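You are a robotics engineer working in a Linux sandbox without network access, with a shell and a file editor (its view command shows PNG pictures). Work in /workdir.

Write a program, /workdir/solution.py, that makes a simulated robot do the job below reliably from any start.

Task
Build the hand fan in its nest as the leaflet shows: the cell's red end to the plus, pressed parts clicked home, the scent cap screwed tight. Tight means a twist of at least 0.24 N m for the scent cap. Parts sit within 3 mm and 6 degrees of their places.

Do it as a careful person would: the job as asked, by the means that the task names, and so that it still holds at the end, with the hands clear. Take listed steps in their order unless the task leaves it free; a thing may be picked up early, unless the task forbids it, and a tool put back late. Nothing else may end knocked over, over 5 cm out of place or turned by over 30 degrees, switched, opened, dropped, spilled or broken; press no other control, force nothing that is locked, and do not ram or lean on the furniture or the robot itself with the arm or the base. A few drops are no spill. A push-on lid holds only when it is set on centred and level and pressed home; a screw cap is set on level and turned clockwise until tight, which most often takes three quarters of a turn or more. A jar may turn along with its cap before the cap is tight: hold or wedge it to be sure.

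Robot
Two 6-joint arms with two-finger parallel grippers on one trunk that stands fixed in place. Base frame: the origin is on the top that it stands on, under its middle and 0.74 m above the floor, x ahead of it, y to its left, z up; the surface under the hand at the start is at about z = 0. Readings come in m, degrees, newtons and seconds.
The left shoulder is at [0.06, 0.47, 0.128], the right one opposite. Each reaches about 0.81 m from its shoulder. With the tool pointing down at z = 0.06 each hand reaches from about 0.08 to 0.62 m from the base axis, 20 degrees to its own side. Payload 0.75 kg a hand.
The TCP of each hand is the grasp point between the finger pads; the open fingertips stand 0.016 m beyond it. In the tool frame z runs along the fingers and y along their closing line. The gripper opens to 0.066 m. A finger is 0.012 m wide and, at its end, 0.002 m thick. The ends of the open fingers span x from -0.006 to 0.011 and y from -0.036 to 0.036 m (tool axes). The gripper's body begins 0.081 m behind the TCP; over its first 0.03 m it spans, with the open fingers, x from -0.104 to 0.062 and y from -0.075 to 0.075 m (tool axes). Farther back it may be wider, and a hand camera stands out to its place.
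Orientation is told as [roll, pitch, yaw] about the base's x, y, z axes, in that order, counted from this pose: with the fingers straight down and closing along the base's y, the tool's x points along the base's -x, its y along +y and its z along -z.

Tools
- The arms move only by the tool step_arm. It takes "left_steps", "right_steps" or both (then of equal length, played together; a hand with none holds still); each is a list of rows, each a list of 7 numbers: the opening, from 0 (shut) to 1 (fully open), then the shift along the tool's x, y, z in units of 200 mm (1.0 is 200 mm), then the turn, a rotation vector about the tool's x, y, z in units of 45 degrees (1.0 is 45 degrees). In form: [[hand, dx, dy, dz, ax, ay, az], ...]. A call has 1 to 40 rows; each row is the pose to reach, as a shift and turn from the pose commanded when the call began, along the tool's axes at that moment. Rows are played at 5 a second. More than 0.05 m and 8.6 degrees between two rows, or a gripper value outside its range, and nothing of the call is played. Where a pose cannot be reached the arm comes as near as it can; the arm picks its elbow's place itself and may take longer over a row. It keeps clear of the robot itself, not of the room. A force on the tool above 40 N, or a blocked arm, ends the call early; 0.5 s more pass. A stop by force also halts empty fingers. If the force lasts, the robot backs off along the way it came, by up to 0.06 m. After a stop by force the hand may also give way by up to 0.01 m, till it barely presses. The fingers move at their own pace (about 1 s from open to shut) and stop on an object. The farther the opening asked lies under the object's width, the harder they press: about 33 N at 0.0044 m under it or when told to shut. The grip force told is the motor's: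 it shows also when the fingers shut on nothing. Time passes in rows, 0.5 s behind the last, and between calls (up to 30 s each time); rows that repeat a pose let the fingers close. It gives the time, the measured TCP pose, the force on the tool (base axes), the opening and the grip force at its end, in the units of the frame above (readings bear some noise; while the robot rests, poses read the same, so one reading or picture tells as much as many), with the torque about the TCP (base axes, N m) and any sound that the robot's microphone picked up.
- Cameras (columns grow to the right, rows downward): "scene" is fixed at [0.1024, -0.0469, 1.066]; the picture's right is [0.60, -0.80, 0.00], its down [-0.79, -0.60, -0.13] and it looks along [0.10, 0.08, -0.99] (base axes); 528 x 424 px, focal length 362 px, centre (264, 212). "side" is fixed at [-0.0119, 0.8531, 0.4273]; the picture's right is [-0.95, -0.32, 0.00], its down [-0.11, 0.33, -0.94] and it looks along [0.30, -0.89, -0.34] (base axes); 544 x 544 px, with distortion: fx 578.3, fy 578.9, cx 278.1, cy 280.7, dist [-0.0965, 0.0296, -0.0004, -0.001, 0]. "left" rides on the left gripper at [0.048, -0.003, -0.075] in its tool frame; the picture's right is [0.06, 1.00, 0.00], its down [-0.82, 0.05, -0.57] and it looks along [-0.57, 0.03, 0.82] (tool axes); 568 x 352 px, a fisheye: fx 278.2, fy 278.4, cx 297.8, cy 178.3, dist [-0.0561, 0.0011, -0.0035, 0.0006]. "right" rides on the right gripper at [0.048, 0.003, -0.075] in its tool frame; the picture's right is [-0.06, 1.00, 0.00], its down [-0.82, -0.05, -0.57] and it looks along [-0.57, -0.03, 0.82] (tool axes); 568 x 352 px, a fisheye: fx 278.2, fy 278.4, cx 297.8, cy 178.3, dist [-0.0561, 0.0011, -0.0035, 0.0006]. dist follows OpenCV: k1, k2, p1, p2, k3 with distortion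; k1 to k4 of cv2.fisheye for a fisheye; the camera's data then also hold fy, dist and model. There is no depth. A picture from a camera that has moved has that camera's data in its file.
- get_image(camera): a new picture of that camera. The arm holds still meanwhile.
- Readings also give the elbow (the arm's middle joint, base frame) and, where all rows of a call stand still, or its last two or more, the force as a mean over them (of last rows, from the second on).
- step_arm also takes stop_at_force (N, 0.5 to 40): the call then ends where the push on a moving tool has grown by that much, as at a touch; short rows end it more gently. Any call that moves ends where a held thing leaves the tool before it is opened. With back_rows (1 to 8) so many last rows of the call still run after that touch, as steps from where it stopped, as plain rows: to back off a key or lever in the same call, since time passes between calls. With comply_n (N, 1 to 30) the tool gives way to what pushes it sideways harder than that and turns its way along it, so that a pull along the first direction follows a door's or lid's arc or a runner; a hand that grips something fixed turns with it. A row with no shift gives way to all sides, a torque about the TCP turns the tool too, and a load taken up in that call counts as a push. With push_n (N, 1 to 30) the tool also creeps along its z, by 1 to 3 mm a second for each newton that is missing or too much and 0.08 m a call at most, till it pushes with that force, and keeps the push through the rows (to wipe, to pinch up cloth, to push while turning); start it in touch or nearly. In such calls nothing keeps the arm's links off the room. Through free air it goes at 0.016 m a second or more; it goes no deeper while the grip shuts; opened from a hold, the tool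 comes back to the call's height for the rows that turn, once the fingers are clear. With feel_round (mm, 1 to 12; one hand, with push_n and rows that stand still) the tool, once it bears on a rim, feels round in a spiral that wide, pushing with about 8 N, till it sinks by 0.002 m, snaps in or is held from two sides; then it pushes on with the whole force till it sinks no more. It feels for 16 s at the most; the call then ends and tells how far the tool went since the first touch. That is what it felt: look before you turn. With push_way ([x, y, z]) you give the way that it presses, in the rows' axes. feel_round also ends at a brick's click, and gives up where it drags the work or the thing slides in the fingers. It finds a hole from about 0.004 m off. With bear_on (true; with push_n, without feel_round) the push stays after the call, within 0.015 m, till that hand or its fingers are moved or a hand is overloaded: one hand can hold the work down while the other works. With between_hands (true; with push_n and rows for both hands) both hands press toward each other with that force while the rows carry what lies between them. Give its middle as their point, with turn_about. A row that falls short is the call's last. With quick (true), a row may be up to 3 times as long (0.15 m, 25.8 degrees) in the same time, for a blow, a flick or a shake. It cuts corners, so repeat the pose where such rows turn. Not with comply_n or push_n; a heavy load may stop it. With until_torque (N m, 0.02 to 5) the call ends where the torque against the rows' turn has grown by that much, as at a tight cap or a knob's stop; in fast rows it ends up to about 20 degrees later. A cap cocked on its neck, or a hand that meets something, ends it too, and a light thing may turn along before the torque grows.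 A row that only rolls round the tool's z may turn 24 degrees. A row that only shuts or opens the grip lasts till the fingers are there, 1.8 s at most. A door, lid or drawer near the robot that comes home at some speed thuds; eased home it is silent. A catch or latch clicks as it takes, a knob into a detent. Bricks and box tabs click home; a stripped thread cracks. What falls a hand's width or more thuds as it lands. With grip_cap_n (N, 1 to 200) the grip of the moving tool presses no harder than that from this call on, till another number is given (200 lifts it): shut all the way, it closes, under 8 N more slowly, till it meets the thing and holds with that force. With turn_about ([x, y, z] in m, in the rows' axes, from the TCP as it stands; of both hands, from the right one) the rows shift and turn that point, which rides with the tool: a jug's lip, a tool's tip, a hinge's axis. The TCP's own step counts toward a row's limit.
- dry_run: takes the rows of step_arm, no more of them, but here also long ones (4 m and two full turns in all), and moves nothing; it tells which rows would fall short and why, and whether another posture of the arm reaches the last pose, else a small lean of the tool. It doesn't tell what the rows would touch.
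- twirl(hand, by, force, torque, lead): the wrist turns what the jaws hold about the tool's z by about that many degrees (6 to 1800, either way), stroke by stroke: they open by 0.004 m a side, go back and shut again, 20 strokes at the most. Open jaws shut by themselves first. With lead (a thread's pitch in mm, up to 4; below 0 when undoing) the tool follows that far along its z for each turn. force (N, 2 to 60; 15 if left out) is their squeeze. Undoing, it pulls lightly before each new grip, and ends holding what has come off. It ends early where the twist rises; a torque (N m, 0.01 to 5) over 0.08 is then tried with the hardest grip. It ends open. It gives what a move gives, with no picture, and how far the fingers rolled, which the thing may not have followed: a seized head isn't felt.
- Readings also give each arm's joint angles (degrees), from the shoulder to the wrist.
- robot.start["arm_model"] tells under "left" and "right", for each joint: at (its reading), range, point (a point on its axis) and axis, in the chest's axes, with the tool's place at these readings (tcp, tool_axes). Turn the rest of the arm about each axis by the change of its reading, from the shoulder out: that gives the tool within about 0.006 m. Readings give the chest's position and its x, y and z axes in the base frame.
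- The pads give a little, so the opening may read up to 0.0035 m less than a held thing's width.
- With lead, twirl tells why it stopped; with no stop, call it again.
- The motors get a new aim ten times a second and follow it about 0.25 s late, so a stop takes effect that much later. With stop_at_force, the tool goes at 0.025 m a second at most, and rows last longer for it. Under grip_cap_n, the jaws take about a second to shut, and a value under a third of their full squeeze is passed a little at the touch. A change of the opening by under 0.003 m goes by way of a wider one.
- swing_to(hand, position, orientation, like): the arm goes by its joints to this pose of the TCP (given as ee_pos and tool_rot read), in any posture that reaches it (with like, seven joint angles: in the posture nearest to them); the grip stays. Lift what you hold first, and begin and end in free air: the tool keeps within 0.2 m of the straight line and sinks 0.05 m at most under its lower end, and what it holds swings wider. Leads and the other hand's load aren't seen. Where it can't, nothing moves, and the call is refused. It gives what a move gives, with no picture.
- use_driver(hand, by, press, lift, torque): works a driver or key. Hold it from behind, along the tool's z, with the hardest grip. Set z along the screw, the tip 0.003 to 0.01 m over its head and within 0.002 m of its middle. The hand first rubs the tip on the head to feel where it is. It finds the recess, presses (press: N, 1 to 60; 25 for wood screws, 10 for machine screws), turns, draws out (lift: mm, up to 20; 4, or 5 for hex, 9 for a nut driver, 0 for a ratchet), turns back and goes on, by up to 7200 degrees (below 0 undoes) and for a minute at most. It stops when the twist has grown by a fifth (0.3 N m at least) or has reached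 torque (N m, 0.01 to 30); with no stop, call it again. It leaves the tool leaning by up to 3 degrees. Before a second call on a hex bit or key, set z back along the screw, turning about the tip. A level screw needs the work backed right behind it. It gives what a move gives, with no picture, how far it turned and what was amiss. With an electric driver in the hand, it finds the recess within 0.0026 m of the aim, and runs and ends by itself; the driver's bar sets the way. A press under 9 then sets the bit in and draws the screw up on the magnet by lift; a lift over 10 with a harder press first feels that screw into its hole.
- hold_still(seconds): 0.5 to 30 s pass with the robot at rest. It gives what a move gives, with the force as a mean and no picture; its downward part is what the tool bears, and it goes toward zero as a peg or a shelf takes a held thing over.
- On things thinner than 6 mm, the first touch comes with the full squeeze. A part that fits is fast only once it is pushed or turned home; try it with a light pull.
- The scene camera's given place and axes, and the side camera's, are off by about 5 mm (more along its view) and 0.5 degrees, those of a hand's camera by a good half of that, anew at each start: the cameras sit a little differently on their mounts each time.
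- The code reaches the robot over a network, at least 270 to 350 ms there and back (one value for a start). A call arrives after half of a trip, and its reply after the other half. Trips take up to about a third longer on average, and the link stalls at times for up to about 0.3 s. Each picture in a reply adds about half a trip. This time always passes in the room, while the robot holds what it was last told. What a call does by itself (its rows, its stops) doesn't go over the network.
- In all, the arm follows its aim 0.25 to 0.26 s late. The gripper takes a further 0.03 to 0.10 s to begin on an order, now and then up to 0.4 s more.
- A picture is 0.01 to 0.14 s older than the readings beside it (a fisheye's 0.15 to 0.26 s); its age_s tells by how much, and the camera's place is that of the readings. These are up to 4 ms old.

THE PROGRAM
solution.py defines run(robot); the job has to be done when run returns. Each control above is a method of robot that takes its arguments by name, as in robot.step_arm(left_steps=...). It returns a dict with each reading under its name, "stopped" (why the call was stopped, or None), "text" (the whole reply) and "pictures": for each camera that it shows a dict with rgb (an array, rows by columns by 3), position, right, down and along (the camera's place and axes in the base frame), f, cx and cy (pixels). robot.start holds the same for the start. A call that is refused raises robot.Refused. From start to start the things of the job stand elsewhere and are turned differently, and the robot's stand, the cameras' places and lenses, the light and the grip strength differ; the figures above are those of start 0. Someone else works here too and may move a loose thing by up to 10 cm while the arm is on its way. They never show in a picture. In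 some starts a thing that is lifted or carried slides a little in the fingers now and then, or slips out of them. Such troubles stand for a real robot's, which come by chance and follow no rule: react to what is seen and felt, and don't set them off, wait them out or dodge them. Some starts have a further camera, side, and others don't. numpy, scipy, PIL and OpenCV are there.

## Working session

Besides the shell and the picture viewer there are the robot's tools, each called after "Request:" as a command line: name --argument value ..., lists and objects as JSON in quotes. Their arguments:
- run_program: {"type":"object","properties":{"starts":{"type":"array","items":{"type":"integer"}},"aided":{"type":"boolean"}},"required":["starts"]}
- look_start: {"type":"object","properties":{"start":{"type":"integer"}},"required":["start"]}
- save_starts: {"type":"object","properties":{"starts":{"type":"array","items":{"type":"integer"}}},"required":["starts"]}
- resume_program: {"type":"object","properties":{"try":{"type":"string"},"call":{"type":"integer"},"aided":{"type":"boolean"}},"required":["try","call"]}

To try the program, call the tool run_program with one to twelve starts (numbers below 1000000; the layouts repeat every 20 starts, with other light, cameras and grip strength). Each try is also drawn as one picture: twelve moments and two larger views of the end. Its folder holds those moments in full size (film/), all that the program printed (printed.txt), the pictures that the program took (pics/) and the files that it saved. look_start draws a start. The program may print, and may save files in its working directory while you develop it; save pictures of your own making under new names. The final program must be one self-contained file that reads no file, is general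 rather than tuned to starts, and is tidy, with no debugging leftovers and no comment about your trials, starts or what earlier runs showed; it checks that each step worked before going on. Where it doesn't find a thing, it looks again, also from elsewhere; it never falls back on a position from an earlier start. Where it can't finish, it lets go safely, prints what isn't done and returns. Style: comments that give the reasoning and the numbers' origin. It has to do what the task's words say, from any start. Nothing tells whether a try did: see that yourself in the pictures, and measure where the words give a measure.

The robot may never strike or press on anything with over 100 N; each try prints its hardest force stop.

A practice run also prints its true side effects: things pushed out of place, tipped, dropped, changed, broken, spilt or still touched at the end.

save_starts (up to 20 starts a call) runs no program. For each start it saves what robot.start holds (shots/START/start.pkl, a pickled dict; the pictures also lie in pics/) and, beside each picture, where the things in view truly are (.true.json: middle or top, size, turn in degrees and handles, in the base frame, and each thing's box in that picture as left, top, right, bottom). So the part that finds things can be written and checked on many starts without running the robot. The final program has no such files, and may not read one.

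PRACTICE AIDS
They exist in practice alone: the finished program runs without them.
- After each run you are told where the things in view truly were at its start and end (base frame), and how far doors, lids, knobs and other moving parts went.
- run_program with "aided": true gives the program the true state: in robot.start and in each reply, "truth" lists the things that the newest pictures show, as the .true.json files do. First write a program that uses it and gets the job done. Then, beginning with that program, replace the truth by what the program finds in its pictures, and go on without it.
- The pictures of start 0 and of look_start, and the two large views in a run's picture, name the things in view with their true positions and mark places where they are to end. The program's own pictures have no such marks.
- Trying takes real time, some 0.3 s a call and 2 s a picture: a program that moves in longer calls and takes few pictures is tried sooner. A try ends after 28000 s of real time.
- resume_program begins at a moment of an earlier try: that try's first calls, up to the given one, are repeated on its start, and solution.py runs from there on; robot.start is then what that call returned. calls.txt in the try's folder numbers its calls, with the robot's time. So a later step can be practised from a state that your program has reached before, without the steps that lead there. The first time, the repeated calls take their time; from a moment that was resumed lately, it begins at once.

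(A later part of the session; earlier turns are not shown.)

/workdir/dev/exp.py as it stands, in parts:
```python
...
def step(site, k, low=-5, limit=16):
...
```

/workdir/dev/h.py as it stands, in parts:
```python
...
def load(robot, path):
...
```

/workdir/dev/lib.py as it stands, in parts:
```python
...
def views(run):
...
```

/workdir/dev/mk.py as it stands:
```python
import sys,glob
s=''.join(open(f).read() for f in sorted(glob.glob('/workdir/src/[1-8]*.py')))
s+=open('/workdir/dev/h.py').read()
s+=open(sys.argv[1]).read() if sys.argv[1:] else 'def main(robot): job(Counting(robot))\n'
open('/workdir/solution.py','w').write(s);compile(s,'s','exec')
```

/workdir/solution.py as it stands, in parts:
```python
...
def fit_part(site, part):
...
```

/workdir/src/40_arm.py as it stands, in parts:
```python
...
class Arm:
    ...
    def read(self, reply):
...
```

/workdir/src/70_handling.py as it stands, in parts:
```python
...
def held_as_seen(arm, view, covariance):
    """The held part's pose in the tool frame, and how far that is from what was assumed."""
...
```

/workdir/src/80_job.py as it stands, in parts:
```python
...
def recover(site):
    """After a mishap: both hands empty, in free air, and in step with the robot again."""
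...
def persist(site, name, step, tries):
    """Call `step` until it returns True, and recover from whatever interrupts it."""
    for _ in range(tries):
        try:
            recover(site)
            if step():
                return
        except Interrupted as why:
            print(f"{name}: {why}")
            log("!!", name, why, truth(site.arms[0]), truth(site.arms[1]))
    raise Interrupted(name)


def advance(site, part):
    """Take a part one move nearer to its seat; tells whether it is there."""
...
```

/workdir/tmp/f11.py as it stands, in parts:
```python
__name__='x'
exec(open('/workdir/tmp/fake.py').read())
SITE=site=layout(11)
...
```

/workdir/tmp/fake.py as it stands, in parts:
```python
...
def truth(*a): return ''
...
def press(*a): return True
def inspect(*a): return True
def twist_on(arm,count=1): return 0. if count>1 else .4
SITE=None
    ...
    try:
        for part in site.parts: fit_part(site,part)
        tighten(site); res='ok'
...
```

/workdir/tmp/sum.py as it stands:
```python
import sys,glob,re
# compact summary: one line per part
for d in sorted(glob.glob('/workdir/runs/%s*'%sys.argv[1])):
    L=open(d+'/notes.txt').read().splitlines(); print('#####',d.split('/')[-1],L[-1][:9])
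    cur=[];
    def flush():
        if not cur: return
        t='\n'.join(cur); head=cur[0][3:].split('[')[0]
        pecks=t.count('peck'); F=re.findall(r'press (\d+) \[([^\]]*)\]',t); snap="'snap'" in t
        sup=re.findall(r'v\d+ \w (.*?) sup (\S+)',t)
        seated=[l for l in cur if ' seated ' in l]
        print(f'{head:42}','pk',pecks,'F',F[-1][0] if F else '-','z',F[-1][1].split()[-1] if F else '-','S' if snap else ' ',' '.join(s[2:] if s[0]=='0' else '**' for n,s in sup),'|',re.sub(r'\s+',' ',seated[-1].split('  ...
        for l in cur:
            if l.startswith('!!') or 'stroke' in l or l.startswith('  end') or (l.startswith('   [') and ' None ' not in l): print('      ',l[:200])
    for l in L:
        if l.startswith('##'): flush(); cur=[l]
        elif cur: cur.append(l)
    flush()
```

```bash
cd /workdir && python3 - <<'E'
def sub(path,a,b,count=1):
    s=open(path).read(); assert a in s,(path,a); open(path,'w').write(s.replace(a,b,count))
p='src/80_job.py'
sub(p,'''    for _ in range(tries):
        try:
            recover(site)
            if step():
                return
        except Interrupted as why:
''','''    upset = False
    for _ in range(tries):
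        try:
            if upset:
                recover(site)
                upset = False
            if step():
                return
        except Interrupted as why:
            upset = True
''')
p='tmp/fake.py'
sub(p,'def inspect(*a): return True','def inspect(*a): return None,True\ndef held_as_seen(*a): return None,0')
sub(p,'def twist_on(arm,count=1): return 0. if count>1 else .4','def twist_on(arm,count=1): return 0. if count>1 or arm.opening else .4')
sub(p,'for part in site.parts: fit_part(site,part)','for part in site.parts: persist(site,part.name,lambda: advance(site,part),4)')
E
python3 tmp/fake.py 11 & python3 tmp/fake.py 0; wait; python3 dev/mk.py
```

```text
0 [450. -10.] ok she~L0 sheR10 motL20 impL20 keyR10 boaR10 celL10 covR10 wheR10 griR20 padR20 capR20 [('right', array([260., -90.]))] room [16, 40] 24s
11 [300. -60.] ok sheR10 motL10 impL10 keyL10 boaR10 celR0 covR0 wheR0 griR0 padR0 capR0 [('left', array([450.,  90.]))] room [31, 21] 24s
```

```bash
cd /workdir && python3 dev/mk.py && wc -l solution.py && ls runs | tail -3 && python3 -m pyflakes solution.py 2>/dev/null | head
```

```text
1956 solution.py
026_start49
027_start0
028_start0
```

Request:
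run_program --starts '[41,71,60,73]' --aided true

```text
start 41: the program ran to its end; ended at 1180 s after 636 calls; force stops 0; side effects: none; picture: runs/029_start41/film.png
truly, at the start (base frame, m): front shell middle [0.172, 0.059, 0.017], turned 35.0 degrees; power key middle [0.331, 0.295, 0.006], turned 113.0 degrees; speed board middle [0.556, 0.313, 0.014], turned 162.0 degrees; scent pad middle [0.387, -0.026, 0.005], turned 76.0 degrees; motor middle [0.177, 0.337, 0.014], turned -144.0 degrees; five-blade impeller middle [0.361, 0.217, 0.008], turned -165.0 degrees; short cell middle [0.38, 0.146, 0.009], turned 80.0 degrees; handle cover middle [0.399, -0.168, 0.01], turned 155.0 degrees; speed wheel middle [0.286, -0.292, 0.006], turned 178.0 degrees; back grille middle [0.511, -0.237, 0.015], turned 172.0 degrees; scent cap middle [0.231, -0.169, 0.007], turned 1.0 degrees; short cell rest middle [0.32, -0.075, 0.004], turned 0.0 degrees; hand fan leaflet middle [0.56, 0.047, 0.133], turned -92.0 degrees; three-blade propeller middle [0.384, -0.369, 0.01], turned -70.0 degrees; speed knob middle [0.28, -0.4, 0.007], turned -90.0 degrees
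truly, at the end (base frame, m): front shell middle [0.347, 0.041, 0.027], turned -90.0 degrees; power key middle [0.344, 0.041, 0.028], turned 134.0 degrees; speed board middle [0.343, 0.04, 0.049], turned -89.0 degrees; scent pad middle [0.387, -0.026, 0.005], turned 76.0 degrees; motor middle [0.4, 0.041, 0.03], turned -84.0 degrees; five-blade impeller middle [0.399, 0.041, 0.042], turned -166.0 degrees; short cell middle [0.294, 0.041, 0.037], turned -90.0 degrees; handle cover middle [0.311, 0.041, 0.045], turned -90.0 degrees; speed wheel middle [0.343, 0.04, 0.061], turned -159.0 degrees; back grille middle [0.4, 0.041, 0.053], turned -160.0 degrees; scent cap middle [0.231, -0.169, 0.007], turned 1.0 degrees; short cell rest middle [0.32, -0.075, 0.004], turned 0.0 degrees; hand fan leaflet middle [0.562, 0.049, 0.133], turned -93.0 degrees; three-blade propeller middle [0.384, -0.369, 0.01], turned -70.0 degrees; speed knob middle [0.28, -0.4, 0.007], turned -90.0 degrees
speed board: the hand does not get to it
speed wheel: the hand does not get to it
scent pad: the hand does not get to it
scent pad: neither hand can reach it
scent pad: neither hand can reach it
scent pad: neither hand can reach it
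scent pad: neither hand can reach it
scent pad: neither hand can reach it
scent pad: neither hand can reach it
scent pad: neither hand can reach it
scent pad: neither hand can reach it
scent pad: neither hand can reach it
CRASH          ~~~^^^^^^^^^^^^^^^^^
  File "solution.py", line 1891, in run
    persist(site, part.name, lambda: advance(site, part), 10)
    ~~~~~~~^^^^^^^^^^^^^^^^^^^^^^^^^^^^^^^^^^^^^^^^^^^^^^^^^^
  File "solution.py", line 1868, in persist
    raise Interrupted(name)
<run_path>.Interrupted: scent pad

start 71: the program ran to its end; ended at 838 s after 531 calls; force stops 0; side effects: none; picture: runs/029_start71/film.png
truly, at the start (base frame, m): front shell middle [0.272, 0.038, 0.017], turned -86.0 degrees; power key middle [0.299, 0.216, 0.006], turned 131.0 degrees; speed board middle [0.092, 0.101, 0.014], turned -153.0 degrees; scent pad middle [0.349, -0.367, 0.005], turned -68.0 degrees; motor middle [0.409, 0.24, 0.014], turned 99.0 degrees; five-blade impeller middle [0.126, 0.213, 0.008], turned 112.0 degrees; short cell middle [0.077, -0.095, 0.009], turned 132.0 degrees; handle cover middle [0.326, -0.184, 0.01], turned -82.0 degrees; speed wheel middle [0.087, 0.025, 0.006], turned 130.0 degrees; back grille middle [0.262, -0.332, 0.015], turned -70.0 degrees; scent cap middle [0.117, -0.259, 0.007], turned 151.0 degrees; hand fan leaflet middle [0.489, -0.06, 0.133], turned -90.0 degrees; short cell rest middle [0.22, -0.175, 0.004], turned 0.0 degrees; three-blade propeller middle [0.284, -0.469, 0.01], turned -70.0 degrees
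truly, at the end (base frame, m): front shell middle [0.255, -0.435, 0.018], turned -80.0 degrees; power key middle [0.299, 0.216, 0.006], turned 131.0 degrees; speed board middle [0.092, 0.101, 0.014], turned -153.0 degrees; scent pad middle [0.349, -0.367, 0.005], turned -68.0 degrees; motor middle [0.409, 0.24, 0.014], turned 99.0 degrees; five-blade impeller middle [0.126, 0.213, 0.008], turned 112.0 degrees; short cell middle [0.077, -0.095, 0.009], turned 132.0 degrees; handle cover middle [0.326, -0.184, 0.009], turned -82.0 degrees; speed wheel middle [0.087, 0.025, 0.006], turned 130.0 degrees; back grille middle [0.262, -0.332, 0.015], turned -70.0 degrees; scent cap middle [0.117, -0.259, 0.007], turned 151.0 degrees; three-blade propeller middle [0.289, -0.472, 0.012], turned -68.0 degrees; speed knob middle [0.18, -0.5, 0.007], turned -90.0 degrees; battery lid middle [0.175, -0.585, 0.009], turned -88.0 degrees; back guard middle [0.315, -0.645, 0.022], turned -90.0 degrees; long cell middle [0.195, -0.695, 0.013], turned -90.0 degrees
front shell: it has turned in the fingers
front shell: it is not to be seen
front shell: it is not to be seen
front shell: it is not to be seen
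front shell: it is not to be seen
front shell: it is not to be seen
front shell: it is not to be seen
front shell: it is not to be seen
front shell: it is not to be seen
front shell: it is not to be seen
CRASH        ~~~^^^^^^^^^^^^^^^^^
  File "solution.py", line 1891, in run
    persist(site, part.name, lambda: advance(site, part), 10)
    ~~~~~~~^^^^^^^^^^^^^^^^^^^^^^^^^^^^^^^^^^^^^^^^^^^^^^^^^^
  File "solution.py", line 1868, in persist
    raise Interrupted(name)
<run_path>.Interrupted: front shell

start 60: the program ran to its end; ended at 1325 s after 923 calls; force stops 8, the hardest at 55 N; side effects: hf grille is still touched; hf cap is still touched; picture: runs/029_start60/film.png
truly, at the start (base frame, m): front shell middle [0.235, 0.301, 0.017], turned -147.0 degrees; power key middle [0.28, -0.138, 0.006], turned 158.0 degrees; speed board middle [0.262, 0.021, 0.014], turned 163.0 degrees; scent pad middle [0.358, -0.074, 0.005], turned -142.0 degrees; motor middle [0.423, 0.172, 0.014], turned -49.0 degrees; five-blade impeller middle [0.371, 0.265, 0.008], turned 64.0 degrees; short cell middle [0.322, 0.146, 0.009], turned -118.0 degrees; handle cover middle [0.468, -0.125, 0.01], turned -81.0 degrees; speed wheel middle [0.232, -0.316, 0.006], turned -128.0 degrees; back grille middle [0.474, -0.227, 0.015], turned -76.0 degrees; scent cap middle [0.316, -0.191, 0.007], turned 106.0 degrees; short cell rest middle [0.37, -0.125, 0.004], turned 0.0 degrees; three-blade propeller middle [0.434, -0.419, 0.01], turned -70.0 degrees; speed knob middle [0.33, -0.45, 0.007], turned -90.0 degrees; hand fan leaflet middle [0.639, -0.01, 0.133], turned -90.0 degrees; battery lid middle [0.325, -0.535, 0.009], turned -88.0 degrees
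truly, at the end (base frame, m): front shell middle [0.397, -0.01, 0.027], turned -90.0 degrees; power key middle [0.393, -0.01, 0.028], turned 101.0 degrees; speed board middle [0.393, -0.01, 0.049], turned -90.0 degrees; scent pad middle [0.135, -0.277, 0.03], turned 66.0 degrees; motor middle [0.449, -0.01, 0.03], turned -69.0 degrees; five-blade impeller middle [0.449, -0.011, 0.042], turned 29.0 degrees; short cell middle [0.343, -0.01, 0.037], turned -91.0 degrees; handle cover middle [0.36, -0.01, 0.045], turned -90.0 degrees; speed wheel middle [0.393, -0.01, 0.061], turned -28.0 degrees; back grille middle [0.135, -0.277, 0.015], turned -128.0 degrees; scent cap middle [0.135, -0.277, 0.032], turned 109.0 degrees; speed knob middle [0.33, -0.45, 0.007], turned -90.0 degrees; short cell rest middle [0.37, -0.125, 0.004], turned 0.0 degrees; battery lid middle [0.325, -0.535, 0.009], turned -88.0 degrees; three-blade propeller middle [0.434, -0.419, 0.01], turned -70.0 degrees; long cell middle [0.305, -0.645, 0.013], turned -90.0 degrees
scent cap: it is not home
scent cap: the work is not as it should be
scent cap: stopped in row 2 (right hand): the force on the tool passed its limit at 46 N (the readings are from after the stop); the commanded pose is now the measured one
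scent cap: stopped in row 8 (right hand): the force on the tool passed its limit at 55 N (the readings are from after the stop); the commanded pose is now the measured one
scent cap: stopped in row 3 (right hand): the force on the tool passed its limit at 49 N (the readings are from after the stop); the commanded pose is now the measured one
scent cap: stopped in row 3 (right hand): the force on the tool passed its limit at 43 N (the readings are from after the stop); the commanded pose is now the measured one
scent cap: stopped in row 3 (right hand): the force on the tool passed its limit at 40 N (the readings are from after the stop); the commanded pose is now the measured one
scent cap: stopped in row 3 (right hand): the force on the tool passed its limit at 48 N (the readings are from after the stop); the commanded pose is now the measured one
scent cap: stopped in row 3 (right hand): the force on the tool passed its limit at 53 N (the readings are from after the stop); the commanded pose is now the measured one
scent cap: stopped in row 3 (right hand): the force on the tool passed its limit at 47 N (the readings are from after the stop); the commanded pose is now the measured one
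CRASH          ~~~^^^^^^^^^^^^^^^^^
  File "solution.py", line 1891, in run
    persist(site, part.name, lambda: advance(site, part), 10)
    ~~~~~~~^^^^^^^^^^^^^^^^^^^^^^^^^^^^^^^^^^^^^^^^^^^^^^^^^^
  File "solution.py", line 1868, in persist
    raise Interrupted(name)
<run_path>.Interrupted: scent cap

start 73: the program ran to its end; ended at 1522 s after 1046 calls; force stops 0; side effects: none; picture: runs/029_start73/film.png
truly, at the start (base frame, m): front shell middle [0.34, 0.445, 0.017], turned -99.0 degrees; power key middle [0.433, -0.028, 0.006], turned -40.0 degrees; speed board middle [0.344, 0.295, 0.014], turned 111.0 degrees; scent pad middle [0.211, -0.083, 0.005], turned -122.0 degrees; motor middle [0.192, 0.221, 0.014], turned 98.0 degrees; five-blade impeller middle [0.421, 0.149, 0.008], turned 124.0 degrees; short cell middle [0.248, 0.015, 0.009], turned -131.0 degrees; handle cover middle [0.461, -0.115, 0.01], turned -111.0 degrees; speed wheel middle [0.272, -0.12, 0.006], turned -18.0 degrees; back grille middle [0.285, -0.311, 0.015], turned 42.0 degrees; scent cap middle [0.398, -0.266, 0.007], turned -73.0 degrees; short cell rest middle [0.37, -0.075, 0.004], turned 0.0 degrees; hand fan leaflet middle [0.639, 0.04, 0.133], turned -90.0 degrees; three-blade propeller middle [0.434, -0.369, 0.01], turned -70.0 degrees; speed knob middle [0.33, -0.4, 0.007], turned -90.0 degrees
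truly, at the end (base frame, m): front shell middle [0.398, 0.04, 0.027], turned -90.0 degrees; power key middle [0.395, 0.04, 0.028], turned 35.0 degrees; speed board middle [0.395, 0.04, 0.049], turned -91.0 degrees; scent pad middle [0.451, 0.04, 0.068], turned -141.0 degrees; motor middle [0.451, 0.04, 0.03], turned 112.0 degrees; five-blade impeller middle [0.451, 0.04, 0.042], turned 122.0 degrees; short cell middle [0.345, 0.04, 0.037], turned -90.0 degrees; handle cover middle [0.362, 0.04, 0.045], turned -90.0 degrees; speed wheel middle [0.395, 0.04, 0.061], turned 22.0 degrees; back grille middle [0.451, 0.04, 0.053], turned 63.0 degrees; scent cap middle [0.451, 0.04, 0.07], turned -54.0 degrees; battery lid middle [0.325, -0.485, 0.009], turned -88.0 degrees; speed knob middle [0.33, -0.4, 0.007], turned -90.0 degrees; long cell middle [0.305, -0.595, 0.013], turned -90.0 degrees; long cell middle [0.345, -0.595, 0.013], turned -90.0 degrees; long cell rest middle [0.325, -0.595, 0.004], turned -90.0 degrees
front shell: stopped in row 1 (left hand): the held thing left the tool; the commanded pose is now the measured one
front shell: stopped in row 1 (left hand): the held thing left the tool; the commanded pose is now the measured one
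motor: it is no longer where it was
handle cover: the hand does not get to it
```

```bash
cd /workdir && python3 tmp/sum.py 029 | cut -c1-230 | uniq | grep -v "force on the tool" | head -90
```

```text
##### 029_start41 cpu 660.5
front shell left False lean 0              pk 0 F - z -   95 93 90 | 
front shell left True lean 0               pk 1 F 4 z 0.16   87 85 78 82 81 ** 92 88 | 555 [-0.2 0.31 0.15 -0.41 0.66 0.06] shell [347 40 27] y-90 t0
motor left True lean 0                     pk 1 F 2 z 1.24 S 70 69 58 57 54 62 | 
five-blade impeller left True lean 10      pk 1 F 2 z -0.01 S 93 86 84 84 88 50 | 
power key left True lean 10                pk 1 F 4 z 0.32   95 95 91 96 59 65 61 98 | 53 [ 1.45 -0.18 -1.8 -0.56 -0.87 0. ] er key [344 41 28] y134 t0
speed board left False lean 20             pk 0 F - z -   67 | 
       !! speed board the hand does not get to it [' board [556 313  14] y162 t0'] [' board [556 313  14] y162 t0']
speed board left False lean 20             pk 0 F - z -   67 70 73 | 
speed board left True lean 0               pk 1 F 4 z 1.02   70 67 59 61 52 72 77 67 | 257 [-0.08 0.63 1.15 0.11 -0.27 0.3 ] board [343 41 49] y-89 t0
short cell left True lean 0                pk 1 F 6 z -0.77 S 87 80 75 72 69 65 | 
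handle cover right False lean 0            pk 0 F - z -   96 98 93 | 
handle cover left True lean 0              pk 1 F 2 z 0.93 S 97 98 98 97 96 77 | 
speed wheel right False lean 0             pk 0 F - z -   94 85 94 | 
speed wheel left True lean 0               pk 0 F - z -   87 | 
       !! speed wheel the hand does not get to it [' wheel [139  -4   6] y-162 t0'] [' wheel [139  -4   6] y-162 t0']
speed wheel left True lean 0               pk 1 F 2 z 0.15 S 96 84 94 86 81 57 | 
back grille right False lean 0             pk 0 F - z -   89 89 91 | 
back grille left True lean 10              pk 1 F 2 z 0.42 S 92 92 90 85 83 51 | 
scent pad right False lean 10              pk 0 F - z -   ** | 
       !! scent pad the hand does not get to it ['nt pad [387 -26   5] y76 t0'] ['nt pad [387 -26   5] y76 t0']
       !! scent pad neither hand can reach it ['nt pad [387 -26   5] y76 t0'] ['nt pad [387 -26   5] y76 t0']
##### 029_start60 cpu 114.3
front shell left False lean 0              pk 0 F - z -   87 87 80 | 
front shell right True lean 10             pk 1 F 4 z -0.23   95 93 88 90 86 73 71 85 | 553 [-0.08 -0.21 1.52 0.14 -0.2 -0.23] shell [397 -10 27] y-90 t0
motor left True lean 20                    pk 1 F 2 z -0.12 S 82 80 80 85 70 69 | 
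five-blade impeller left True lean 20      pk 1 F 2 z 0.68 S 96 88 87 87 82 62 | 
power key right True lean 10               pk 1 F 4 z -0.36   96 ** 91 91 73 71 71 98 | 53 [ 0.96 -0.17 -1.98 0.75 -0.44 0.02] er key [393 -11 28] y99 t0
speed board right True lean 10             pk 1 F 4 z 0.03   72 68 44 66 52 67 80 70 | 250 [-0.21 0.1 -0.09 -0.11 -0.06 0.01] board [393 -10 49] y-90 t0
short cell left True lean 10               pk 1 F 6 z -1.23 S 82 81 94 93 83 55 | 
handle cover right True lean 10            pk 1 F 2 z -0.07 S 97 97 99 ** 95 78 | 
speed wheel right True lean 10             pk 1 F 2 z 0.24 S 96 95 95 83 95 60 | 
back grille right False lean 0             pk 0 F - z -   94 88 82 | 
back grille right True lean 20             pk 1 F 2 z 0.16 S 95 89 78 80 71 62 | 
scent pad right True lean 20               pk 1 F 4 z 1.36   95 99 41 71 69 63 69 ** | 54 [ 1.17 0.88 -1.35 0.91 -1.75 -0.01] nt pad [449 -10 68] y179 t0
scent cap right True lean 20               pk 1 F 4 z 2.74   88 88 ** 88 88 66 68 68 | 78 [ 1.09 0.79 -0.13 0.92 -2.37 0. ] nt cap [449 -11 71] y107 t0
       !! scent cap it is not home ['nt cap [449 -11  71] y107 t0'] ['nt cap [449 -11  71] y107 t0']
scent cap right True lean 20               pk 0 F - z -   71 76 86 75 86 23 | 
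       !! scent cap the work is not as it should be ['nt cap [450  -9  90] y107 t3'] ['nt cap [450  -9  90] y107 t3']
##### 029_start71 cpu 180.5
front shell right True lean 0              pk 0 F - z -   92 91 77 32 | 
       !! front shell it has turned in the fingers [' shell [ 252 -158   43] y-91 t6'] [' shell [ 252 -158   43] y-91 t5']
       !! front shell it is not to be seen [' shell [ 255 -435   18] y-80 t16'] [' shell [ 255 -435   18] y-80 t16']
##### 029_start73 cpu 179.3
front shell left False lean 0              pk 0 F - z -   90 87 85 | 
front shell left True lean 10              pk 0 F - z -   86 84 | 
          [117] step_arm stopped in row 1 (left hand): the held thing left the tool; the commanded pose is now the measured one ['stopped in row 1 (left hand): the held thing left the tool; the commanded pos
       !! front shell stopped in row 1 (left hand): the held thing left the tool; the commanded pose is now the measured one [' shell [111 150  17] y-91 t0'] [' shell [111 150  17] y-91 t0']
front shell left False lean 0              pk 0 F - z -   89 87 | 
          [186] step_arm stopped in row 1 (left hand): the held thing left the tool; the commanded pose is now the measured one ['stopped in row 1 (left hand): the held thing left the tool; the commanded pos
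       !! front shell stopped in row 1 (left hand): the held thing left the tool; the commanded pose is now the measured one [' shell [106 152  17] y-90 t0'] [' shell [106 152  17] y-90 t0']
front shell left False lean 0              pk 0 F - z -   90 87 83 | 
front shell left True lean 10              pk 1 F 4 z 3.46   88 85 83 79 78 82 88 89 | 564 [ 0.48 -0.01 0.25 -0.32 0.57 0.05] shell [398 40 27] y-90 t0
motor left True lean 10                    pk 0 F - z -   05 | 
       !! motor it is no longer where it was ['motor [287 199  14] y92 t0'] ['motor [287 199  14] y92 t0']
motor left True lean 10                    pk 1 F 2 z -0.28 S 84 85 79 73 74 63 | 
five-blade impeller left True lean 10      pk 1 F 2 z 1.18 S 92 92 89 90 91 51 | 
power key right False lean 10              pk 0 F - z -   98 91 70 | 
power key left True lean 10                pk 1 F 4 z 2.95   89 76 86 77 65 66 65 98 | 53 [ 1.96 0.23 -3.02 -0.84 -1.08 -0.07] er key [395 41 28] y35 t0
speed board left True lean 10              pk 1 F 4 z 0.91   72 70 58 59 54 70 73 61 | 209 [ 0.96 -0.35 1.57 -0.63 -0.57 -0.17] board [395 40 49] y-90 t0
short cell left True lean 0                pk 1 F 6 z -1.49 S 89 83 80 79 79 54 | 
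handle cover right False lean 0            pk 0 F - z -   95 97 | 
       !! handle cover the hand does not get to it [' cover [ 461 -115   10] y-111 t0'] [' cover [ 461 -115   10] y-111 t0']
handle cover right False lean 10           pk 0 F - z -   ** ** ** | 
handle cover left True lean 0              pk 1 F 2 z 5.97 S 97 97 97 97 90 79 | 
speed wheel right False lean 0             pk 0 F - z -   96 93 90 | 
speed wheel left True lean 10              pk 1 F 2 z -0.37 S 94 92 97 90 90 57 | 
back grille right False lean 0             pk 0 F - z -   93 88 84 | 
back grille left True lean 10              pk 1 F 2 z 0.05 S 92 92 93 87 82 52 | 
scent pad left True lean 20                pk 1 F 4 z 0.94   ** 95 67 69 66 68 74 98 | 54 [ 1.19 -1.48 -1.22 -1.36 -1.14 -0.02] nt pad [450 40 68] y-80 t0
scent cap right False lean 0               pk 0 F - z -   91 87 98 | 
scent cap left True lean 20                pk 1 F 4 z 3.32   79 81 98 77 81 67 | 
tighten left                               pk 0 F - z -   63 66 | 
         stroke 0.39 [0.41 0.46 0.5  0.5  0.39 0.42 0.42 0.39] [0.03 0.06 0.03 0.03 0.03 0.06 0.05 0.09] 0.04 [] ['grille [451  41  53] y80 t0', 'nt cap [451  40  70] y-38 t0']
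         stroke 0.36 [0.35 0.35 0.33 0.41 0.42 0.5  0.44 0.44] [0.03 0.06 0.03 0.03 0.03 0.06 0.05 0.09] 0.05 [] ['grille [451  41  53] y62 t0', 'nt cap [451  41  70] y-55 t0']
         end ['grille [451  40  53] y63 t0', 'nt cap [451  40  70] y-54 t0']
```

```bash
cd /workdir && grep -n -A16 "## front shell" runs/029_start71/notes.txt | cut -c1-180 | head -24; echo; grep -n -A14 "## front shell" runs/029_start73/notes.txt | grep -v "merit\|found" | cut -c1-220 | head -40
```

```text
35:## front shell right True lean 0 [298.47 -63.85  15.  ]
36-  v22 r front shell sup 0.92 n 594 [ 1.42  0.08  1.9   0.06  0.37 -0.15]  shell [272  38  17] y-86 t0
37-  v23 r front shell sup 0.91 n 590 [-0.02 -0.05  0.18 -0.07  0.03  0.01]  shell [272  38  17] y-86 t0
38-  miss [0.15 0.37 2.75] width 41.300000000000004 22.3
39-  v24 r front shell held sup 0.77 n 475 [0.82 1.06 1.71 0.24 0.01 1.1 ]  shell [274  38  32] y-85 t0
40-  v25 r front shell held sup 0.32 n 483 [ 0.86 -0.26 -1.95 -1.15 -0.03 -0.23]  shell [ 252 -158   43] y-91 t6
41-!! front shell it has turned in the fingers [' shell [ 252 -158   43] y-91 t6'] [' shell [ 252 -158   43] y-91 t5']
42-   [140] step_arm None ['heard: thud']
43-      front shell merit 0.34 [ 260.  -332.5] [0.17 0.21]
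44-      front shell merit 0.25 [ 305.  -422.5] [0.74 0.75]
45-      front shell merit 0.24 [ 307.5 -407.5] [0.75 0.75]
46-      front shell merit 0.24 [ 202.5 -447.5] [0.29 0.26]
47-      front shell merit 0.19 [22.5 45. ] [0.23 0.16]
48-   found front shell None
49-      motor merit 0.82 [407.5 237.5] [0.85 0.9 ]
50-   found motor (array([405.63, 238.29]), 0)
51-      five-blade impeller merit 0.64 [122.5 210. ] [0.99 1.  ]

43:## front shell left False lean 0 [170. 150.   0.]
44-  v22 l front shell sup 0.90 n 580 [ 0.1   1.23  1.42 -0.32 -0.09  0.11]  shell [340 445  17] y-99 t0
45-  v23 l front shell sup 0.87 n 589 [ 0.05  0.49  0.07 -0.   -0.03  0.05]  shell [340 445  17] y-99 t0
46-  miss [ 0.71 -0.08  0.99] width 40.800000000000004 22.9
47-  v24 l front shell held sup 0.85 n 452 [ 0.97  0.06  1.06  0.07 -0.09  0.06]  shell [341 445  32] y-99 t0
48-  plan 0.6025058661460798 0.4643443553398214
49:## front shell left True lean 10 [452.58  39.77  15.  ]
50-  v25 l front shell sup 0.86 n 578 [-0.93  0.56 -0.9   0.22  0.07 -0.43]  shell [114 150  17] y-91 t0
51-  v26 l front shell sup 0.84 n 570 [ 0.2  -0.08 -0.07  0.    0.02  0.09]  shell [114 150  17] y-91 t0
52-  miss [-1.1  -0.5   0.65] width 40.9 21.8
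53-   [117] step_arm stopped in row 1 (left hand): the held thing left the tool; the commanded pose is now the measured one ['stopped in row 1 (left hand): the held thing left the tool; the commanded pose is now the meas
54-!! front shell stopped in row 1 (left hand): the held thing left the tool; the commanded pose is now the measured one [' shell [111 150  17] y-91 t0'] [' shell [111 150  17] y-91 t0']
--
82:## front shell left False lean 0 [260. 240.   0.]
83-  v41 l front shell sup 0.89 n 595 [ 2.52  0.78 -0.51  0.12  0.13  0.26]  shell [111 150  17] y-91 t0
84-  v42 l front shell sup 0.87 n 586 [ 0.07  0.03 -0.22 -0.02  0.02  0.1 ]  shell [111 150  17] y-91 t0
85-  miss [ 0.94 -1.86  0.54] width 41.099999999999994 22.0
86-   [186] step_arm stopped in row 1 (left hand): the held thing left the tool; the commanded pose is now the measured one ['stopped in row 1 (left hand): the held thing left the tool; the commanded pose is now the meas
87-!! front shell stopped in row 1 (left hand): the held thing left the tool; the commanded pose is now the measured one [' shell [106 152  17] y-90 t0'] [' shell [106 152  17] y-90 t0']
--
114:## front shell left False lean 0 [260. 180.   0.]
115-  v57 l front shell sup 0.90 n 591 [ 0.98  1.4  -0.91  0.15  0.16  0.34]  shell [106 152  17] y-90 t0
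116-  v58 l front shell sup 0.87 n 591 [ 0.71 -0.16  0.41 -0.01 -0.11  0.04]  shell [106 152  17] y-90 t0
117-  miss [-1.08 -0.52  1.37] width 41.099999999999994 23.2
118-  v59 l front shell held sup 0.83 n 455 [ 0.15 -0.48  0.85  0.01 -0.05 -0.54]  shell [107 152  31] y-91 t0
119-  plan 0.47418298073711873 0.4643443553398214
120:## front shell left True lean 10 [452.58  39.77  15.  ]
121-  v60 l front shell sup 0.88 n 579 [-0.48  1.68  1.11  0.07 -0.08  0.43]  shell [258 233  17] y-180 t0
122-  v61 l front shell sup 0.85 n 567 [-0.21  0.43 -0.25  0.04  0.03  0.04]  shell [258 233  17] y-180 t0
123-  miss [0.88 0.27 1.35] width 41.099999999999994 22.6
124-  v62 l front shell held sup 0.83 n 441 [ 0.08  0.55  1.41 -0.07  0.02  0.67]  shell [258 233  32] y-179 t1
125-  v63 l front shell held sup 0.79 n 438 [-0.09  0.35  0.12  0.56 -0.07  0.09]  shell [396 140  46] y-90 t0
126-  v64 l front shell held sup 0.78 n 439 [-0.01 -0.    0.04  0.07 -0.01 -0.04]  shell [397 100  43] y-90 t0
127-  v65 l work sup 0.82 n 61 [ 1.58 -0.87 -0.25  0.08  0.1   0.05]
128-  peck (0, 0) [ 0.08  1.   10.74]
129-    F 0 [ 0.11  0.35 10.03] [ 1.  -0.9  4.5] []
130-    F 0 [-0.21  0.21  9.78] [-1.9  2.9  3.8] []
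131-    F 2 [-0.78  0.03  8.22] [-10.5  12.5   2.3] []
132-    F 2 [-1.13  0.22  6.54] [-0.5 -1.7  6.2] []
133-    press 2 [-1.19  0.94  5.46] [-2.1  0.8  4.9] []
```

```bash
cd /workdir && grep -n -B3 "does not get to it" runs/029_start41/notes.txt runs/029_start73/notes.txt | cut -c1-200; grep -n -A200 "## scent cap" runs/029_start60/notes.txt | grep "turn" | awk '{printf "%s:%s/%s ", $3,$5,$6} END {print ""}'; grep -n -A200 "## scent cap" runs/029_start60/notes.txt | grep "turn" | sed -n '1,96p' | awk 'NR%4==0' | cut -c1-90;  grep "turn " runs/029_start73/notes.txt | awk '{printf "%s:%s/%s ", $2,$4,$5} END {print ""}'; head -3 runs/029_start41/calls.txt
```

```text
runs/029_start41/notes.txt-125-  plan 4.777999058387562 0.3589598770473537
runs/029_start41/notes.txt-126-## speed board left False lean 20 [200. 300.   0.]
runs/029_start41/notes.txt-127-  v53 l speed board sup 0.67 n 274 [ 1.02  2.48 -0.57  0.45  0.12  1.28]  board [556 313  14] y162 t0
runs/029_start41/notes.txt:128:!! speed board the hand does not get to it [' board [556 313  14] y162 t0'] [' board [556 313  14] y162 t0']
--
runs/029_start41/notes.txt-205-  plan 0.001615770320200553 0.0016142934883517663
runs/029_start41/notes.txt-206-## speed wheel left True lean 0 [346.11  43.63  58.  ]
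runs/029_start41/notes.txt-207-  v83 l speed wheel sup 0.87 n 82 [ 0.35 -1.18  0.7  -0.11 -0.05  0.07]  wheel [139  -4   6] y-162 t0
runs/029_start41/notes.txt:208:!! speed wheel the hand does not get to it [' wheel [139  -4   6] y-162 t0'] [' wheel [139  -4   6] y-162 t0']
--
runs/029_start41/notes.txt-250-  plan 3.7329359827330544 1.12333935017675
runs/029_start41/notes.txt-251-## scent pad right False lean 10 [140.   0.   0.]
runs/029_start41/notes.txt-252-  v99 r scent pad sup 1.00 n 11 [-13.48  23.38   0.2   -0.12  -0.01   0.  ] nt pad [387 -26   5] y76 t0
runs/029_start41/notes.txt:253:!! scent pad the hand does not get to it ['nt pad [387 -26   5] y76 t0'] ['nt pad [387 -26   5] y76 t0']
--
runs/029_start73/notes.txt-271-## handle cover right False lean 0 [140.   0.   0.]
runs/029_start73/notes.txt-272-  v120 r handle cover sup 0.95 n 146 [ 2.67  1.1   0.78 -0.02 -0.21  0.12]  cover [ 461 -115   10] y-111 t0
runs/029_start73/notes.txt-273-  v121 r handle cover sup 0.97 n 145 [-0.14  0.07  0.02  0.1  -0.02 -0.06]  cover [ 461 -115   10] y-111 t0
runs/029_start73/notes.txt:274:!! handle cover the hand does not get to it [' cover [ 461 -115   10] y-111 t0'] [' cover [ 461 -115   10] y-111 t0']
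0:0.12/inf 15:0.10/inf 30:0.13/0.10 45:0.14/0.10 60:0.11/0.10 75:0.13/0.10 90:0.11/0.10 105:0.11/0.08 120:0.08/0.08 135:0.14/0.08 150:0.13/0.08 165:0.18/0.08 180:0.08/0.05 195:0.06/0.05 210:0.10/0.05 225:0.06/0.05 240:0.13/0.05 255:0.07/0.06 270:0.02/0.06 285:0.10/0.06 300:0.11/0.06 315:0.10/0.06 330:0.02/0.09 345:0.07/0.09 360:0.08/0.09 375:0.09/0.09 390:0.08/0.09 405:0.07/0.07 420:0.07/0.07 435:0.09/0.07 450:0.12/0.07 465:0.10/0.07 480:0.10/0.06 495:0.11/0.06 510:0.05/0.06 525:0.07/0.06 540:0.11/0.06 555:0.07/0.06 570:0.07/0.06 585:0.08/0.06 600:0.08/0.06 615:0.10/0.06 630:0.11/0.07 645:0.08/0.07 660:0.06/0.07 675:0.08/0.07 690:0.06/0.07 705:0.09/0.08 720:0.08/0.08 735:0.10/0.08 750:0.08/0.08 765:0.07/0.08 780:0.15/0.05 795:0.09/0.05 810:0.08/0.05 825:0.07/0.05 840:0.10/0.05 855:0.09/0.06 870:0.09/0.06 885:0.05/0.06 900:0.06/0.06 915:0.07/0.06 930:0.06/0.05 945:0.05/0.05 960:0.03/0.05 975:0.09/0.05 990:0.07/0.05 1005:0.07/0.10 1020:0.08/0.10 1035:0.09/0.10 1050:0.12/0.10 1065:0.18/0.10 1080:0.06/0.08 1095:0.04/0.08 1110:0.09/0.08 1125:0.07/0.08 1140:0.09/0.08 1155:0.09/0.06 1170:0.09/0.06 1185:0.12/0.06 1200:0.07/0.06 1215:0.07/0.06 1230:0.08/0.06 1245:0.07/0.06 1260:0.11/0.06 1275:0.08/0.06 1290:0.08/0.06 1305:0.06/0.06 1320:0.06/0.06 1335:0.08/0.06 1350:0.10/0.06 1365:0.08/0.06 1380:0.08/0.05 1395:0.15/0.05 1410:0.06/0.05 1425:0.06/0.05 
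251-    turn 45 15 0.14 0.10 [ 0.79 -0.67  0.17] 28.8
255-    turn 105 30 0.11 0.08 [ 0.79 -0.22 -0.15] 28.7
259-    turn 165 -30 0.18 0.08 [ 1.04 -0.99 -1.05] 28.7
263-    turn 225 -15 0.06 0.05 [ 1.67 -0.8  -1.61] 28.8
267-    turn 285 0 0.10 0.06 [ 0.32 -1.17 -0.65] 28.8
272-    turn 345 15 0.07 0.09 [ 1.2  -0.25  1.35] 28.7
276-    turn 405 30 0.07 0.07 [ 0.25 -0.62  0.05] 28.7
280-    turn 465 -30 0.10 0.07 [ 1.1  -0.96 -0.46] 28.7
284-    turn 525 -15 0.07 0.06 [ 0.31 -0.98 -1.32] 29.0
288-    turn 585 0 0.08 0.06 [-0.34 -0.83 -1.14] 28.8
292-    turn 645 15 0.08 0.07 [-0.24 -1.42 -1.52] 28.9
296-    turn 705 30 0.09 0.08 [ 0.08 -0.38 -0.56] 28.8
300-    turn 765 -30 0.07 0.08 [ 0.66 -0.88 -1.94] 28.8
304-    turn 825 -15 0.07 0.05 [ 1.97 -1.04 -0.03] 29.0
308-    turn 885 0 0.05 0.06 [ 0.34 -0.27 -1.55] 28.6
312-    turn 945 15 0.05 0.05 [-0.3  -1.09 -0.45] 28.7
316-    turn 1005 30 0.07 0.10 [ 0.58 -0.29  0.13] 28.6
320-    turn 1065 -30 0.18 0.10 [ 1.03 -0.75 -0.65] 28.6
324-    turn 1125 -15 0.07 0.08 [ 0.44 -0.2  -0.82] 28.7
328-    turn 1185 0 0.12 0.06 [ 1.1  -0.47 -1.15] 29.0
332-    turn 1245 15 0.07 0.06 [ 0.72 -0.54  0.46] 28.9
336-    turn 1305 30 0.06 0.06 [0.31 0.78 2.13] 28.6
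340-    turn 1365 -30 0.08 0.06 [ 0.98 -0.77  1.44] 28.6
344-    turn 1425 -15 0.06 0.05 [ 1.08 -0.89 -1.33] 28.9
0:0.09/inf 15:0.09/inf 30:0.03/inf 45:0.06/inf 60:0.07/0.06 75:0.06/0.06 90:0.05/0.06 105:0.04/0.06 120:0.00/0.06 135:0.03/0.06 150:0.09/0.06 165:0.10/0.05 180:0.10/0.05 195:0.13/0.05 210:0.09/0.05 225:0.11/0.05 240:0.13/0.05 255:0.13/0.05 270:0.06/0.06 285:0.12/0.06 300:0.08/0.06 315:0.10/0.06 330:0.11/0.06 345:0.07/0.06 360:0.12/0.06 375:0.04/0.08 390:0.04/0.08 405:0.06/0.08 420:0.06/0.08 435:0.02/0.08 450:-0.00/0.08 465:0.03/0.08 480:0.09/0.06 495:0.05/0.06 510:-0.01/0.06 525:0.09/0.06 540:0.05/0.06 555:0.02/0.06 570:0.05/0.06 585:0.05/0.06 600:0.11/0.06 615:0.08/0.06 630:0.13/0.06 645:0.12/0.06 660:0.12/0.06 675:0.15/0.06 690:0.18/0.06 705:0.28/0.06 720:0.27/0.06 735:0.29/0.06 750:0.32/0.06 
1 1.9 s swing_to
2 4.1 s step_arm
3 5.1 s step_arm
```

```bash
cd /workdir && cat > tmp/v5.py <<'E'
exec(open('/workdir/dev/lib.py').read())
for run in ('029_start60','029_start73'):
  V=views(run)
  for i,v in enumerate(V):
    if v.fitted[8] or (v.load and v.load[0]=='back grille'):
        print(i,v.call,v.name,[(t['name'][-6:],(np.array(t['centre'])*1000).round().astype(int).tolist(),t['yaw'],t['tilt']) for t in v.truth if t['name'] in('back grille','scent cap','five-blade impeller')])
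  break
print(V[-1].truth[0])
E
python3 tmp/v5.py | cut -c1-200; grep -A40 "## back grille right True" runs/029_start60/notes.txt | head -22| cut -c1-150; sed -n '226,247p;345,365p' runs/029_start60/notes.txt | cut -c1-170
```

```text
81 470 back grille held [('peller', [450, -10, 42], 29.0, 0), ('grille', [472, -226, 30], -76.0, 0), ('nt cap', [316, -191, 7], 106.0, 0)]
84 493 back grille held [('peller', [450, -10, 42], 29.0, 0), ('grille', [290, -300, 32], -77.0, 0), ('nt cap', [316, -191, 7], 106.0, 0)]
85 496 back grille held [('peller', [450, -10, 42], 29.0, 0), ('grille', [447, -138, 64], -16.0, 0), ('nt cap', [316, -191, 7], 106.0, 0)]
86 499 back grille held [('peller', [450, -10, 42], 29.0, 0), ('grille', [490, -55, 70], -16.0, 0), ('nt cap', [316, -191, 7], 106.0, 0)]
87 499 work [('peller', [450, -10, 42], 29.0, 0), ('grille', [490, -55, 70], -16.0, 0), ('nt cap', [316, -191, 7], 106.0, 0)]
88 513 scent pad [('peller', [449, -10, 42], 29.0, 0), ('grille', [449, -10, 53], -16.0, 0), ('nt cap', [316, -191, 7], 106.0, 0)]
89 521 scent pad [('peller', [449, -10, 42], 29.0, 0), ('grille', [449, -10, 53], -16.0, 0), ('nt cap', [316, -191, 7], 106.0, 0)]
90 526 scent pad held [('peller', [449, -10, 42], 29.0, 0), ('grille', [449, -10, 53], -16.0, 0), ('nt cap', [316, -191, 7], 106.0, 0)]
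91 529 scent pad held [('peller', [449, -10, 42], 29.0, 0), ('grille', [449, -10, 53], -16.0, 0), ('nt cap', [316, -191, 7], 106.0, 0)]
92 532 scent pad held [('peller', [449, -10, 42], 29.0, 0), ('grille', [449, -10, 53], -16.0, 0), ('nt cap', [316, -191, 7], 106.0, 0)]
93 532 work [('peller', [449, -10, 42], 29.0, 0), ('grille', [449, -10, 53], -16.0, 0), ('nt cap', [316, -191, 7], 106.0, 0)]
94 545 work [('peller', [450, -10, 42], 29.0, 0), ('grille', [449, -9, 53], -16.0, 0), ('nt cap', [316, -191, 7], 106.0, 0)]
95 545 seated [('peller', [450, -10, 42], 29.0, 0), ('grille', [449, -9, 53], -16.0, 0), ('nt cap', [316, -191, 7], 106.0, 0)]
96 548 scent cap [('peller', [450, -10, 42], 29.0, 0), ('grille', [449, -9, 53], -16.0, 0), ('nt cap', [316, -191, 7], 106.0, 0)]
97 557 scent cap [('peller', [450, -10, 42], 29.0, 0), ('grille', [449, -9, 53], -16.0, 0), ('nt cap', [316, -191, 7], 106.0, 0)]
98 562 scent cap held [('peller', [450, -10, 42], 29.0, 0), ('grille', [449, -9, 53], -16.0, 0), ('nt cap', [316, -188, 23], 107.0, 0)]
99 565 scent cap held [('peller', [450, -10, 42], 29.0, 0), ('grille', [449, -9, 53], -16.0, 0), ('nt cap', [451, -122, 87], 106.0, 2)]
100 568 scent cap held [('peller', [450, -10, 42], 29.0, 0), ('grille', [449, -9, 53], -16.0, 0), ('nt cap', [450, -8, 91], 107.0, 1)]
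101 568 work [('peller', [450, -10, 42], 29.0, 0), ('grille', [449, -9, 53], -16.0, 0), ('nt cap', [450, -8, 91], 107.0, 1)]
102 856 work [('peller', [450, -11, 42], 29.0, 0), ('grille', [449, -11, 54], -124.0, 0), ('nt cap', [449, -11, 71], 107.0, 0)]
103 856 seated [('peller', [450, -11, 42], 29.0, 0), ('grille', [449, -11, 54], -124.0, 0), ('nt cap', [449, -11, 71], 107.0, 0)]
104 861 scent cap [('peller', [450, -11, 42], 29.0, 0), ('grille', [449, -11, 54], -124.0, 0), ('nt cap', [449, -11, 71], 107.0, 0)]
105 864 scent cap [('peller', [450, -11, 42], 29.0, 0), ('grille', [449, -11, 54], -124.0, 0), ('nt cap', [449, -11, 71], 107.0, 0)]
106 875 scent cap held [('peller', [449, -11, 42], 29.0, 0), ('grille', [449, -9, 68], -124.0, 0), ('nt cap', [449, -9, 86], 107.0, 0)]
107 878 scent cap held [('peller', [449, -11, 42], 29.0, 0), ('grille', [447, -121, 64], -124.0, 4), ('nt cap', [448, -120, 81], 107.0, 4)]
108 881 scent cap held [('peller', [449, -11, 42], 29.0, 0), ('grille', [449, -10, 72], -124.0, 3), ('nt cap', [450, -9, 90], 107.0, 3)]
109 881 work [('peller', [449, -11, 42], 29.0, 0), ('grille', [449, -10, 72], -124.0, 3), ('nt cap', [450, -9, 90], 107.0, 3)]
{'name': 'front shell', 'centre': [0.397, -0.01, 0.027], 'size': [0.07, 0.175, 0.034], 'yaw': -90.0, 'tilt': 0, 'foot_top_z': [0.01, 0.044]}
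## back grille right True lean 20 [449.31  -9.95  41.  ]
  v82 r back grille sup 0.95 n 352 [-2.03  0.51  1.23 -0.11  0.14 -0.05] grille [ 290 -300   15] y-76 t0
  v83 r back grille sup 0.89 n 370 [ 0.24  0.12  0.02 -0.01  0.09 -0.04] grille [ 290 -300   15] y-76 t0
  miss [1.29 0.49 0.7 ] width 28.400000000000002 22.4
  v84 r back grille held sup 0.78 n 282 [ 0.62 -0.19  0.7   0.12 -0.29 -0.05] grille [ 290 -300   32] y-77 t0
  v85 r back grille held sup 0.80 n 281 [-0.2   0.1  -0.04  0.05  0.07 -0.  ] grille [ 447 -138   64] y-16 t0
  v86 r back grille held sup 0.71 n 280 [ 0.02 -0.04 -0.06 -0.12 -0.03 -0.  ] grille [490 -55  70] y-16 t0
  v87 r work sup 0.62 n 328 [-0.46 -0.39  0.74  0.   -0.08 -0.19]
  peck (0, 0) [0.02 0.32 7.97]
    F 0 [0.31 0.49 7.47] [ 7.  11.1 -0.1] []
    F 2 [-0.41 -0.41  5.67] [ 9.  11.4  0.6] []
    F 2 [-0.43 -0.55  2.86] [-1.5 -3.4  1.3] []
   [505] step_arm None ['heard: snap']
    press 2 [-0.16 -0.42  0.16] [3.3 4.6 6.8] ['snap']
    press 2 [-0.16 -0.52  0.16] [-0.7  0.3  7.4] ['snap']
== checkpoint done8 call 510
  plan 3.720430101297911 2.7267318391384876
## scent pad right True lean 20 [449.31  -9.95  65.  ]
  v88 r scent pad sup 0.95 n 77 [ 4.06  0.26  0.41  0.08 -0.04  0.02] nt pad [358 -74   5] y-142 t0
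  v89 r scent pad sup 0.99 n 77 [ 0.09 -0.34  0.53  0.13 -0.24  0.02] nt pad [358 -74   5] y-142 t0
  miss [0.36 1.43 1.64] width 15.2 20.1
  v90 r scent pad held sup 0.41 n 34 [ 0.41  2.1   0.95 -0.51  0.07  0.  ] nt pad [359 -72  22] y-142 t0
    F 2 [-0.23 -0.67  1.57] [4.5 5.  6.8] []
    press 2 [-0.19 -0.54  1.37] [5.6 5.7 9.3] []
    press 4 [-0.15 -0.62  1.36] [ 2.3  2.6 11. ] []
  v94 r work sup 0.69 n 523 [-0.55 -0.1   0.96  0.03 -0.19  0.21]
  v95 r seated sup 1.00 n 54 [ 1.17  0.88 -1.35  0.91 -1.75 -0.01] nt pad [449 -10  68] y179 t0
== checkpoint done9 call 545
  plan 2.0197143518150154 2.019664858731733
## scent cap right True lean 20 [449.31  -9.95  67.1 ]
  v96 r scent cap sup 0.88 n 78 [ 3.18 -0.48  1.24  0.12 -0.24  0.  ] nt cap [ 316 -191    7] y106 t0
  v97 r scent cap sup 0.88 n 78 [ 0.47  0.19 -0.06 -0.01 -0.39  0.01] nt cap [ 316 -191    7] y106 t0
  miss [-1.31  0.61  1.06] width 29.0 22.7
  v98 r scent cap held sup 1.00 n 51 [ 0.21  0.06  0.17  0.24 -0.48 -0.  ] nt cap [ 316 -188   23] y107 t0
  v99 r scent cap held sup 0.88 n 51 [-0.15  0.    0.01  0.18  0.32  0.  ] nt cap [ 451 -122   87] y106 t2
  v100 r scent cap held sup 0.88 n 51 [-0.06 -0.11  0.09 -0.11  0.07  0.  ] nt cap [450  -8  91] y107 t1
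  v101 r work sup 0.66 n 468 [-0.61 -0.26  0.87  0.18 -0.23  0.18]
  peck (0, 0) [ 1.49  1.16 12.13]
    F 0 [-0.59 -0.92  8.56] [0.4 0.8 2.6] []
    F 0 [-0.37 -0.9   5.56] [1.4 1.6 3. ] []
    press 2 [-0.17 -1.46  3.96] [2.4 2.4 8.7] []
    press 2 [ 0.33 -0.68  2.84] [3.3 4.1 9.1] []
    press 2 [ 0.36 -0.66  2.84] [ 0.2 -0.1  9.9] []
    press 4 [ 0.39 -0.63  2.74] [ 2.1  3.4 13. ] []
  v102 r work sup 0.68 n 410 [-0.95 -1.41  2.05  0.17 -0.2   0.21]
  v103 r seated sup 0.68 n 78 [ 1.09  0.79 -0.13  0.92 -2.37  0.  ] nt cap [449 -11  71] y107 t0
!! scent cap it is not home ['nt cap [449 -11  71] y107 t0'] ['nt cap [449 -11  71] y107 t0']
  plan 2.2009936054699843 2.019664858731733
## scent cap right True lean 20 [449.31  -9.95  67.1 ]
  v104 r scent cap sup 0.71 n 78 [-0.55 -1.25  0.49 -0.33 -0.06 -0.03] nt cap [449 -11  71] y107 t0
  v105 r scent cap sup 0.76 n 78 [ 0.9   0.47  0.44  0.19 -0.27  0.02] nt cap [449 -11  71] y107 t0
  miss [-0.11 -1.23  1.61] width 28.9 21.6
  v106 r scent cap held sup 0.86 n 51 [ 0.13  0.05  0.23  0.28 -0.28 -0.  ] nt cap [449  -9  86] y107 t0
  v107 r scent cap held sup 0.75 n 51 [-0.15 -0.04  0.05  0.16  0.27 -0.  ] nt cap [ 448 -120   81] y107 t4
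  v108 r scent cap held sup 0.86 n 51 [-0.11 -0.17  0.16 -0.09 -0.01 -0.  ] nt cap [450  -9  90] y107 t3
  v109 r work sup 0.23 n 477 [ 0.26 -1.29  1.14 -0.19 -0.18  0.  ]
!! scent cap the work is not as it should be ['nt cap [450  -9  90] y107 t3'] ['nt cap [450  -9  90] y107 t3']
   [886] step_arm stopped in row 2 (right hand): the force on the tool passed its limit at 46 N (the readings are from after the stop); the commanded pose is now the meas
!! scent cap stopped in row 2 (right hand): the force on the tool passed its limit at 46 N (the readings are from after the stop); the commanded pose is now the measured 
   [889] step_arm None ['stops so far: 1, the hardest at 46 N']
   [890] swing_to None ['stops so far: 1, the hardest at 46 N']
   [891] step_arm stopped in row 8 (right hand): the force on the tool passed its limit at 55 N (the readings are from after the stop); the commanded pose is now the meas
!! scent cap stopped in row 8 (right hand): the force on the tool passed its limit at 55 N (the readings are from after the stop); the commanded pose is now the measured 
   [894] step_arm None ['stops so far: 2, the hardest at 55 N']
   [895] swing_to None ['stops so far: 2, the hardest at 55 N']
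```

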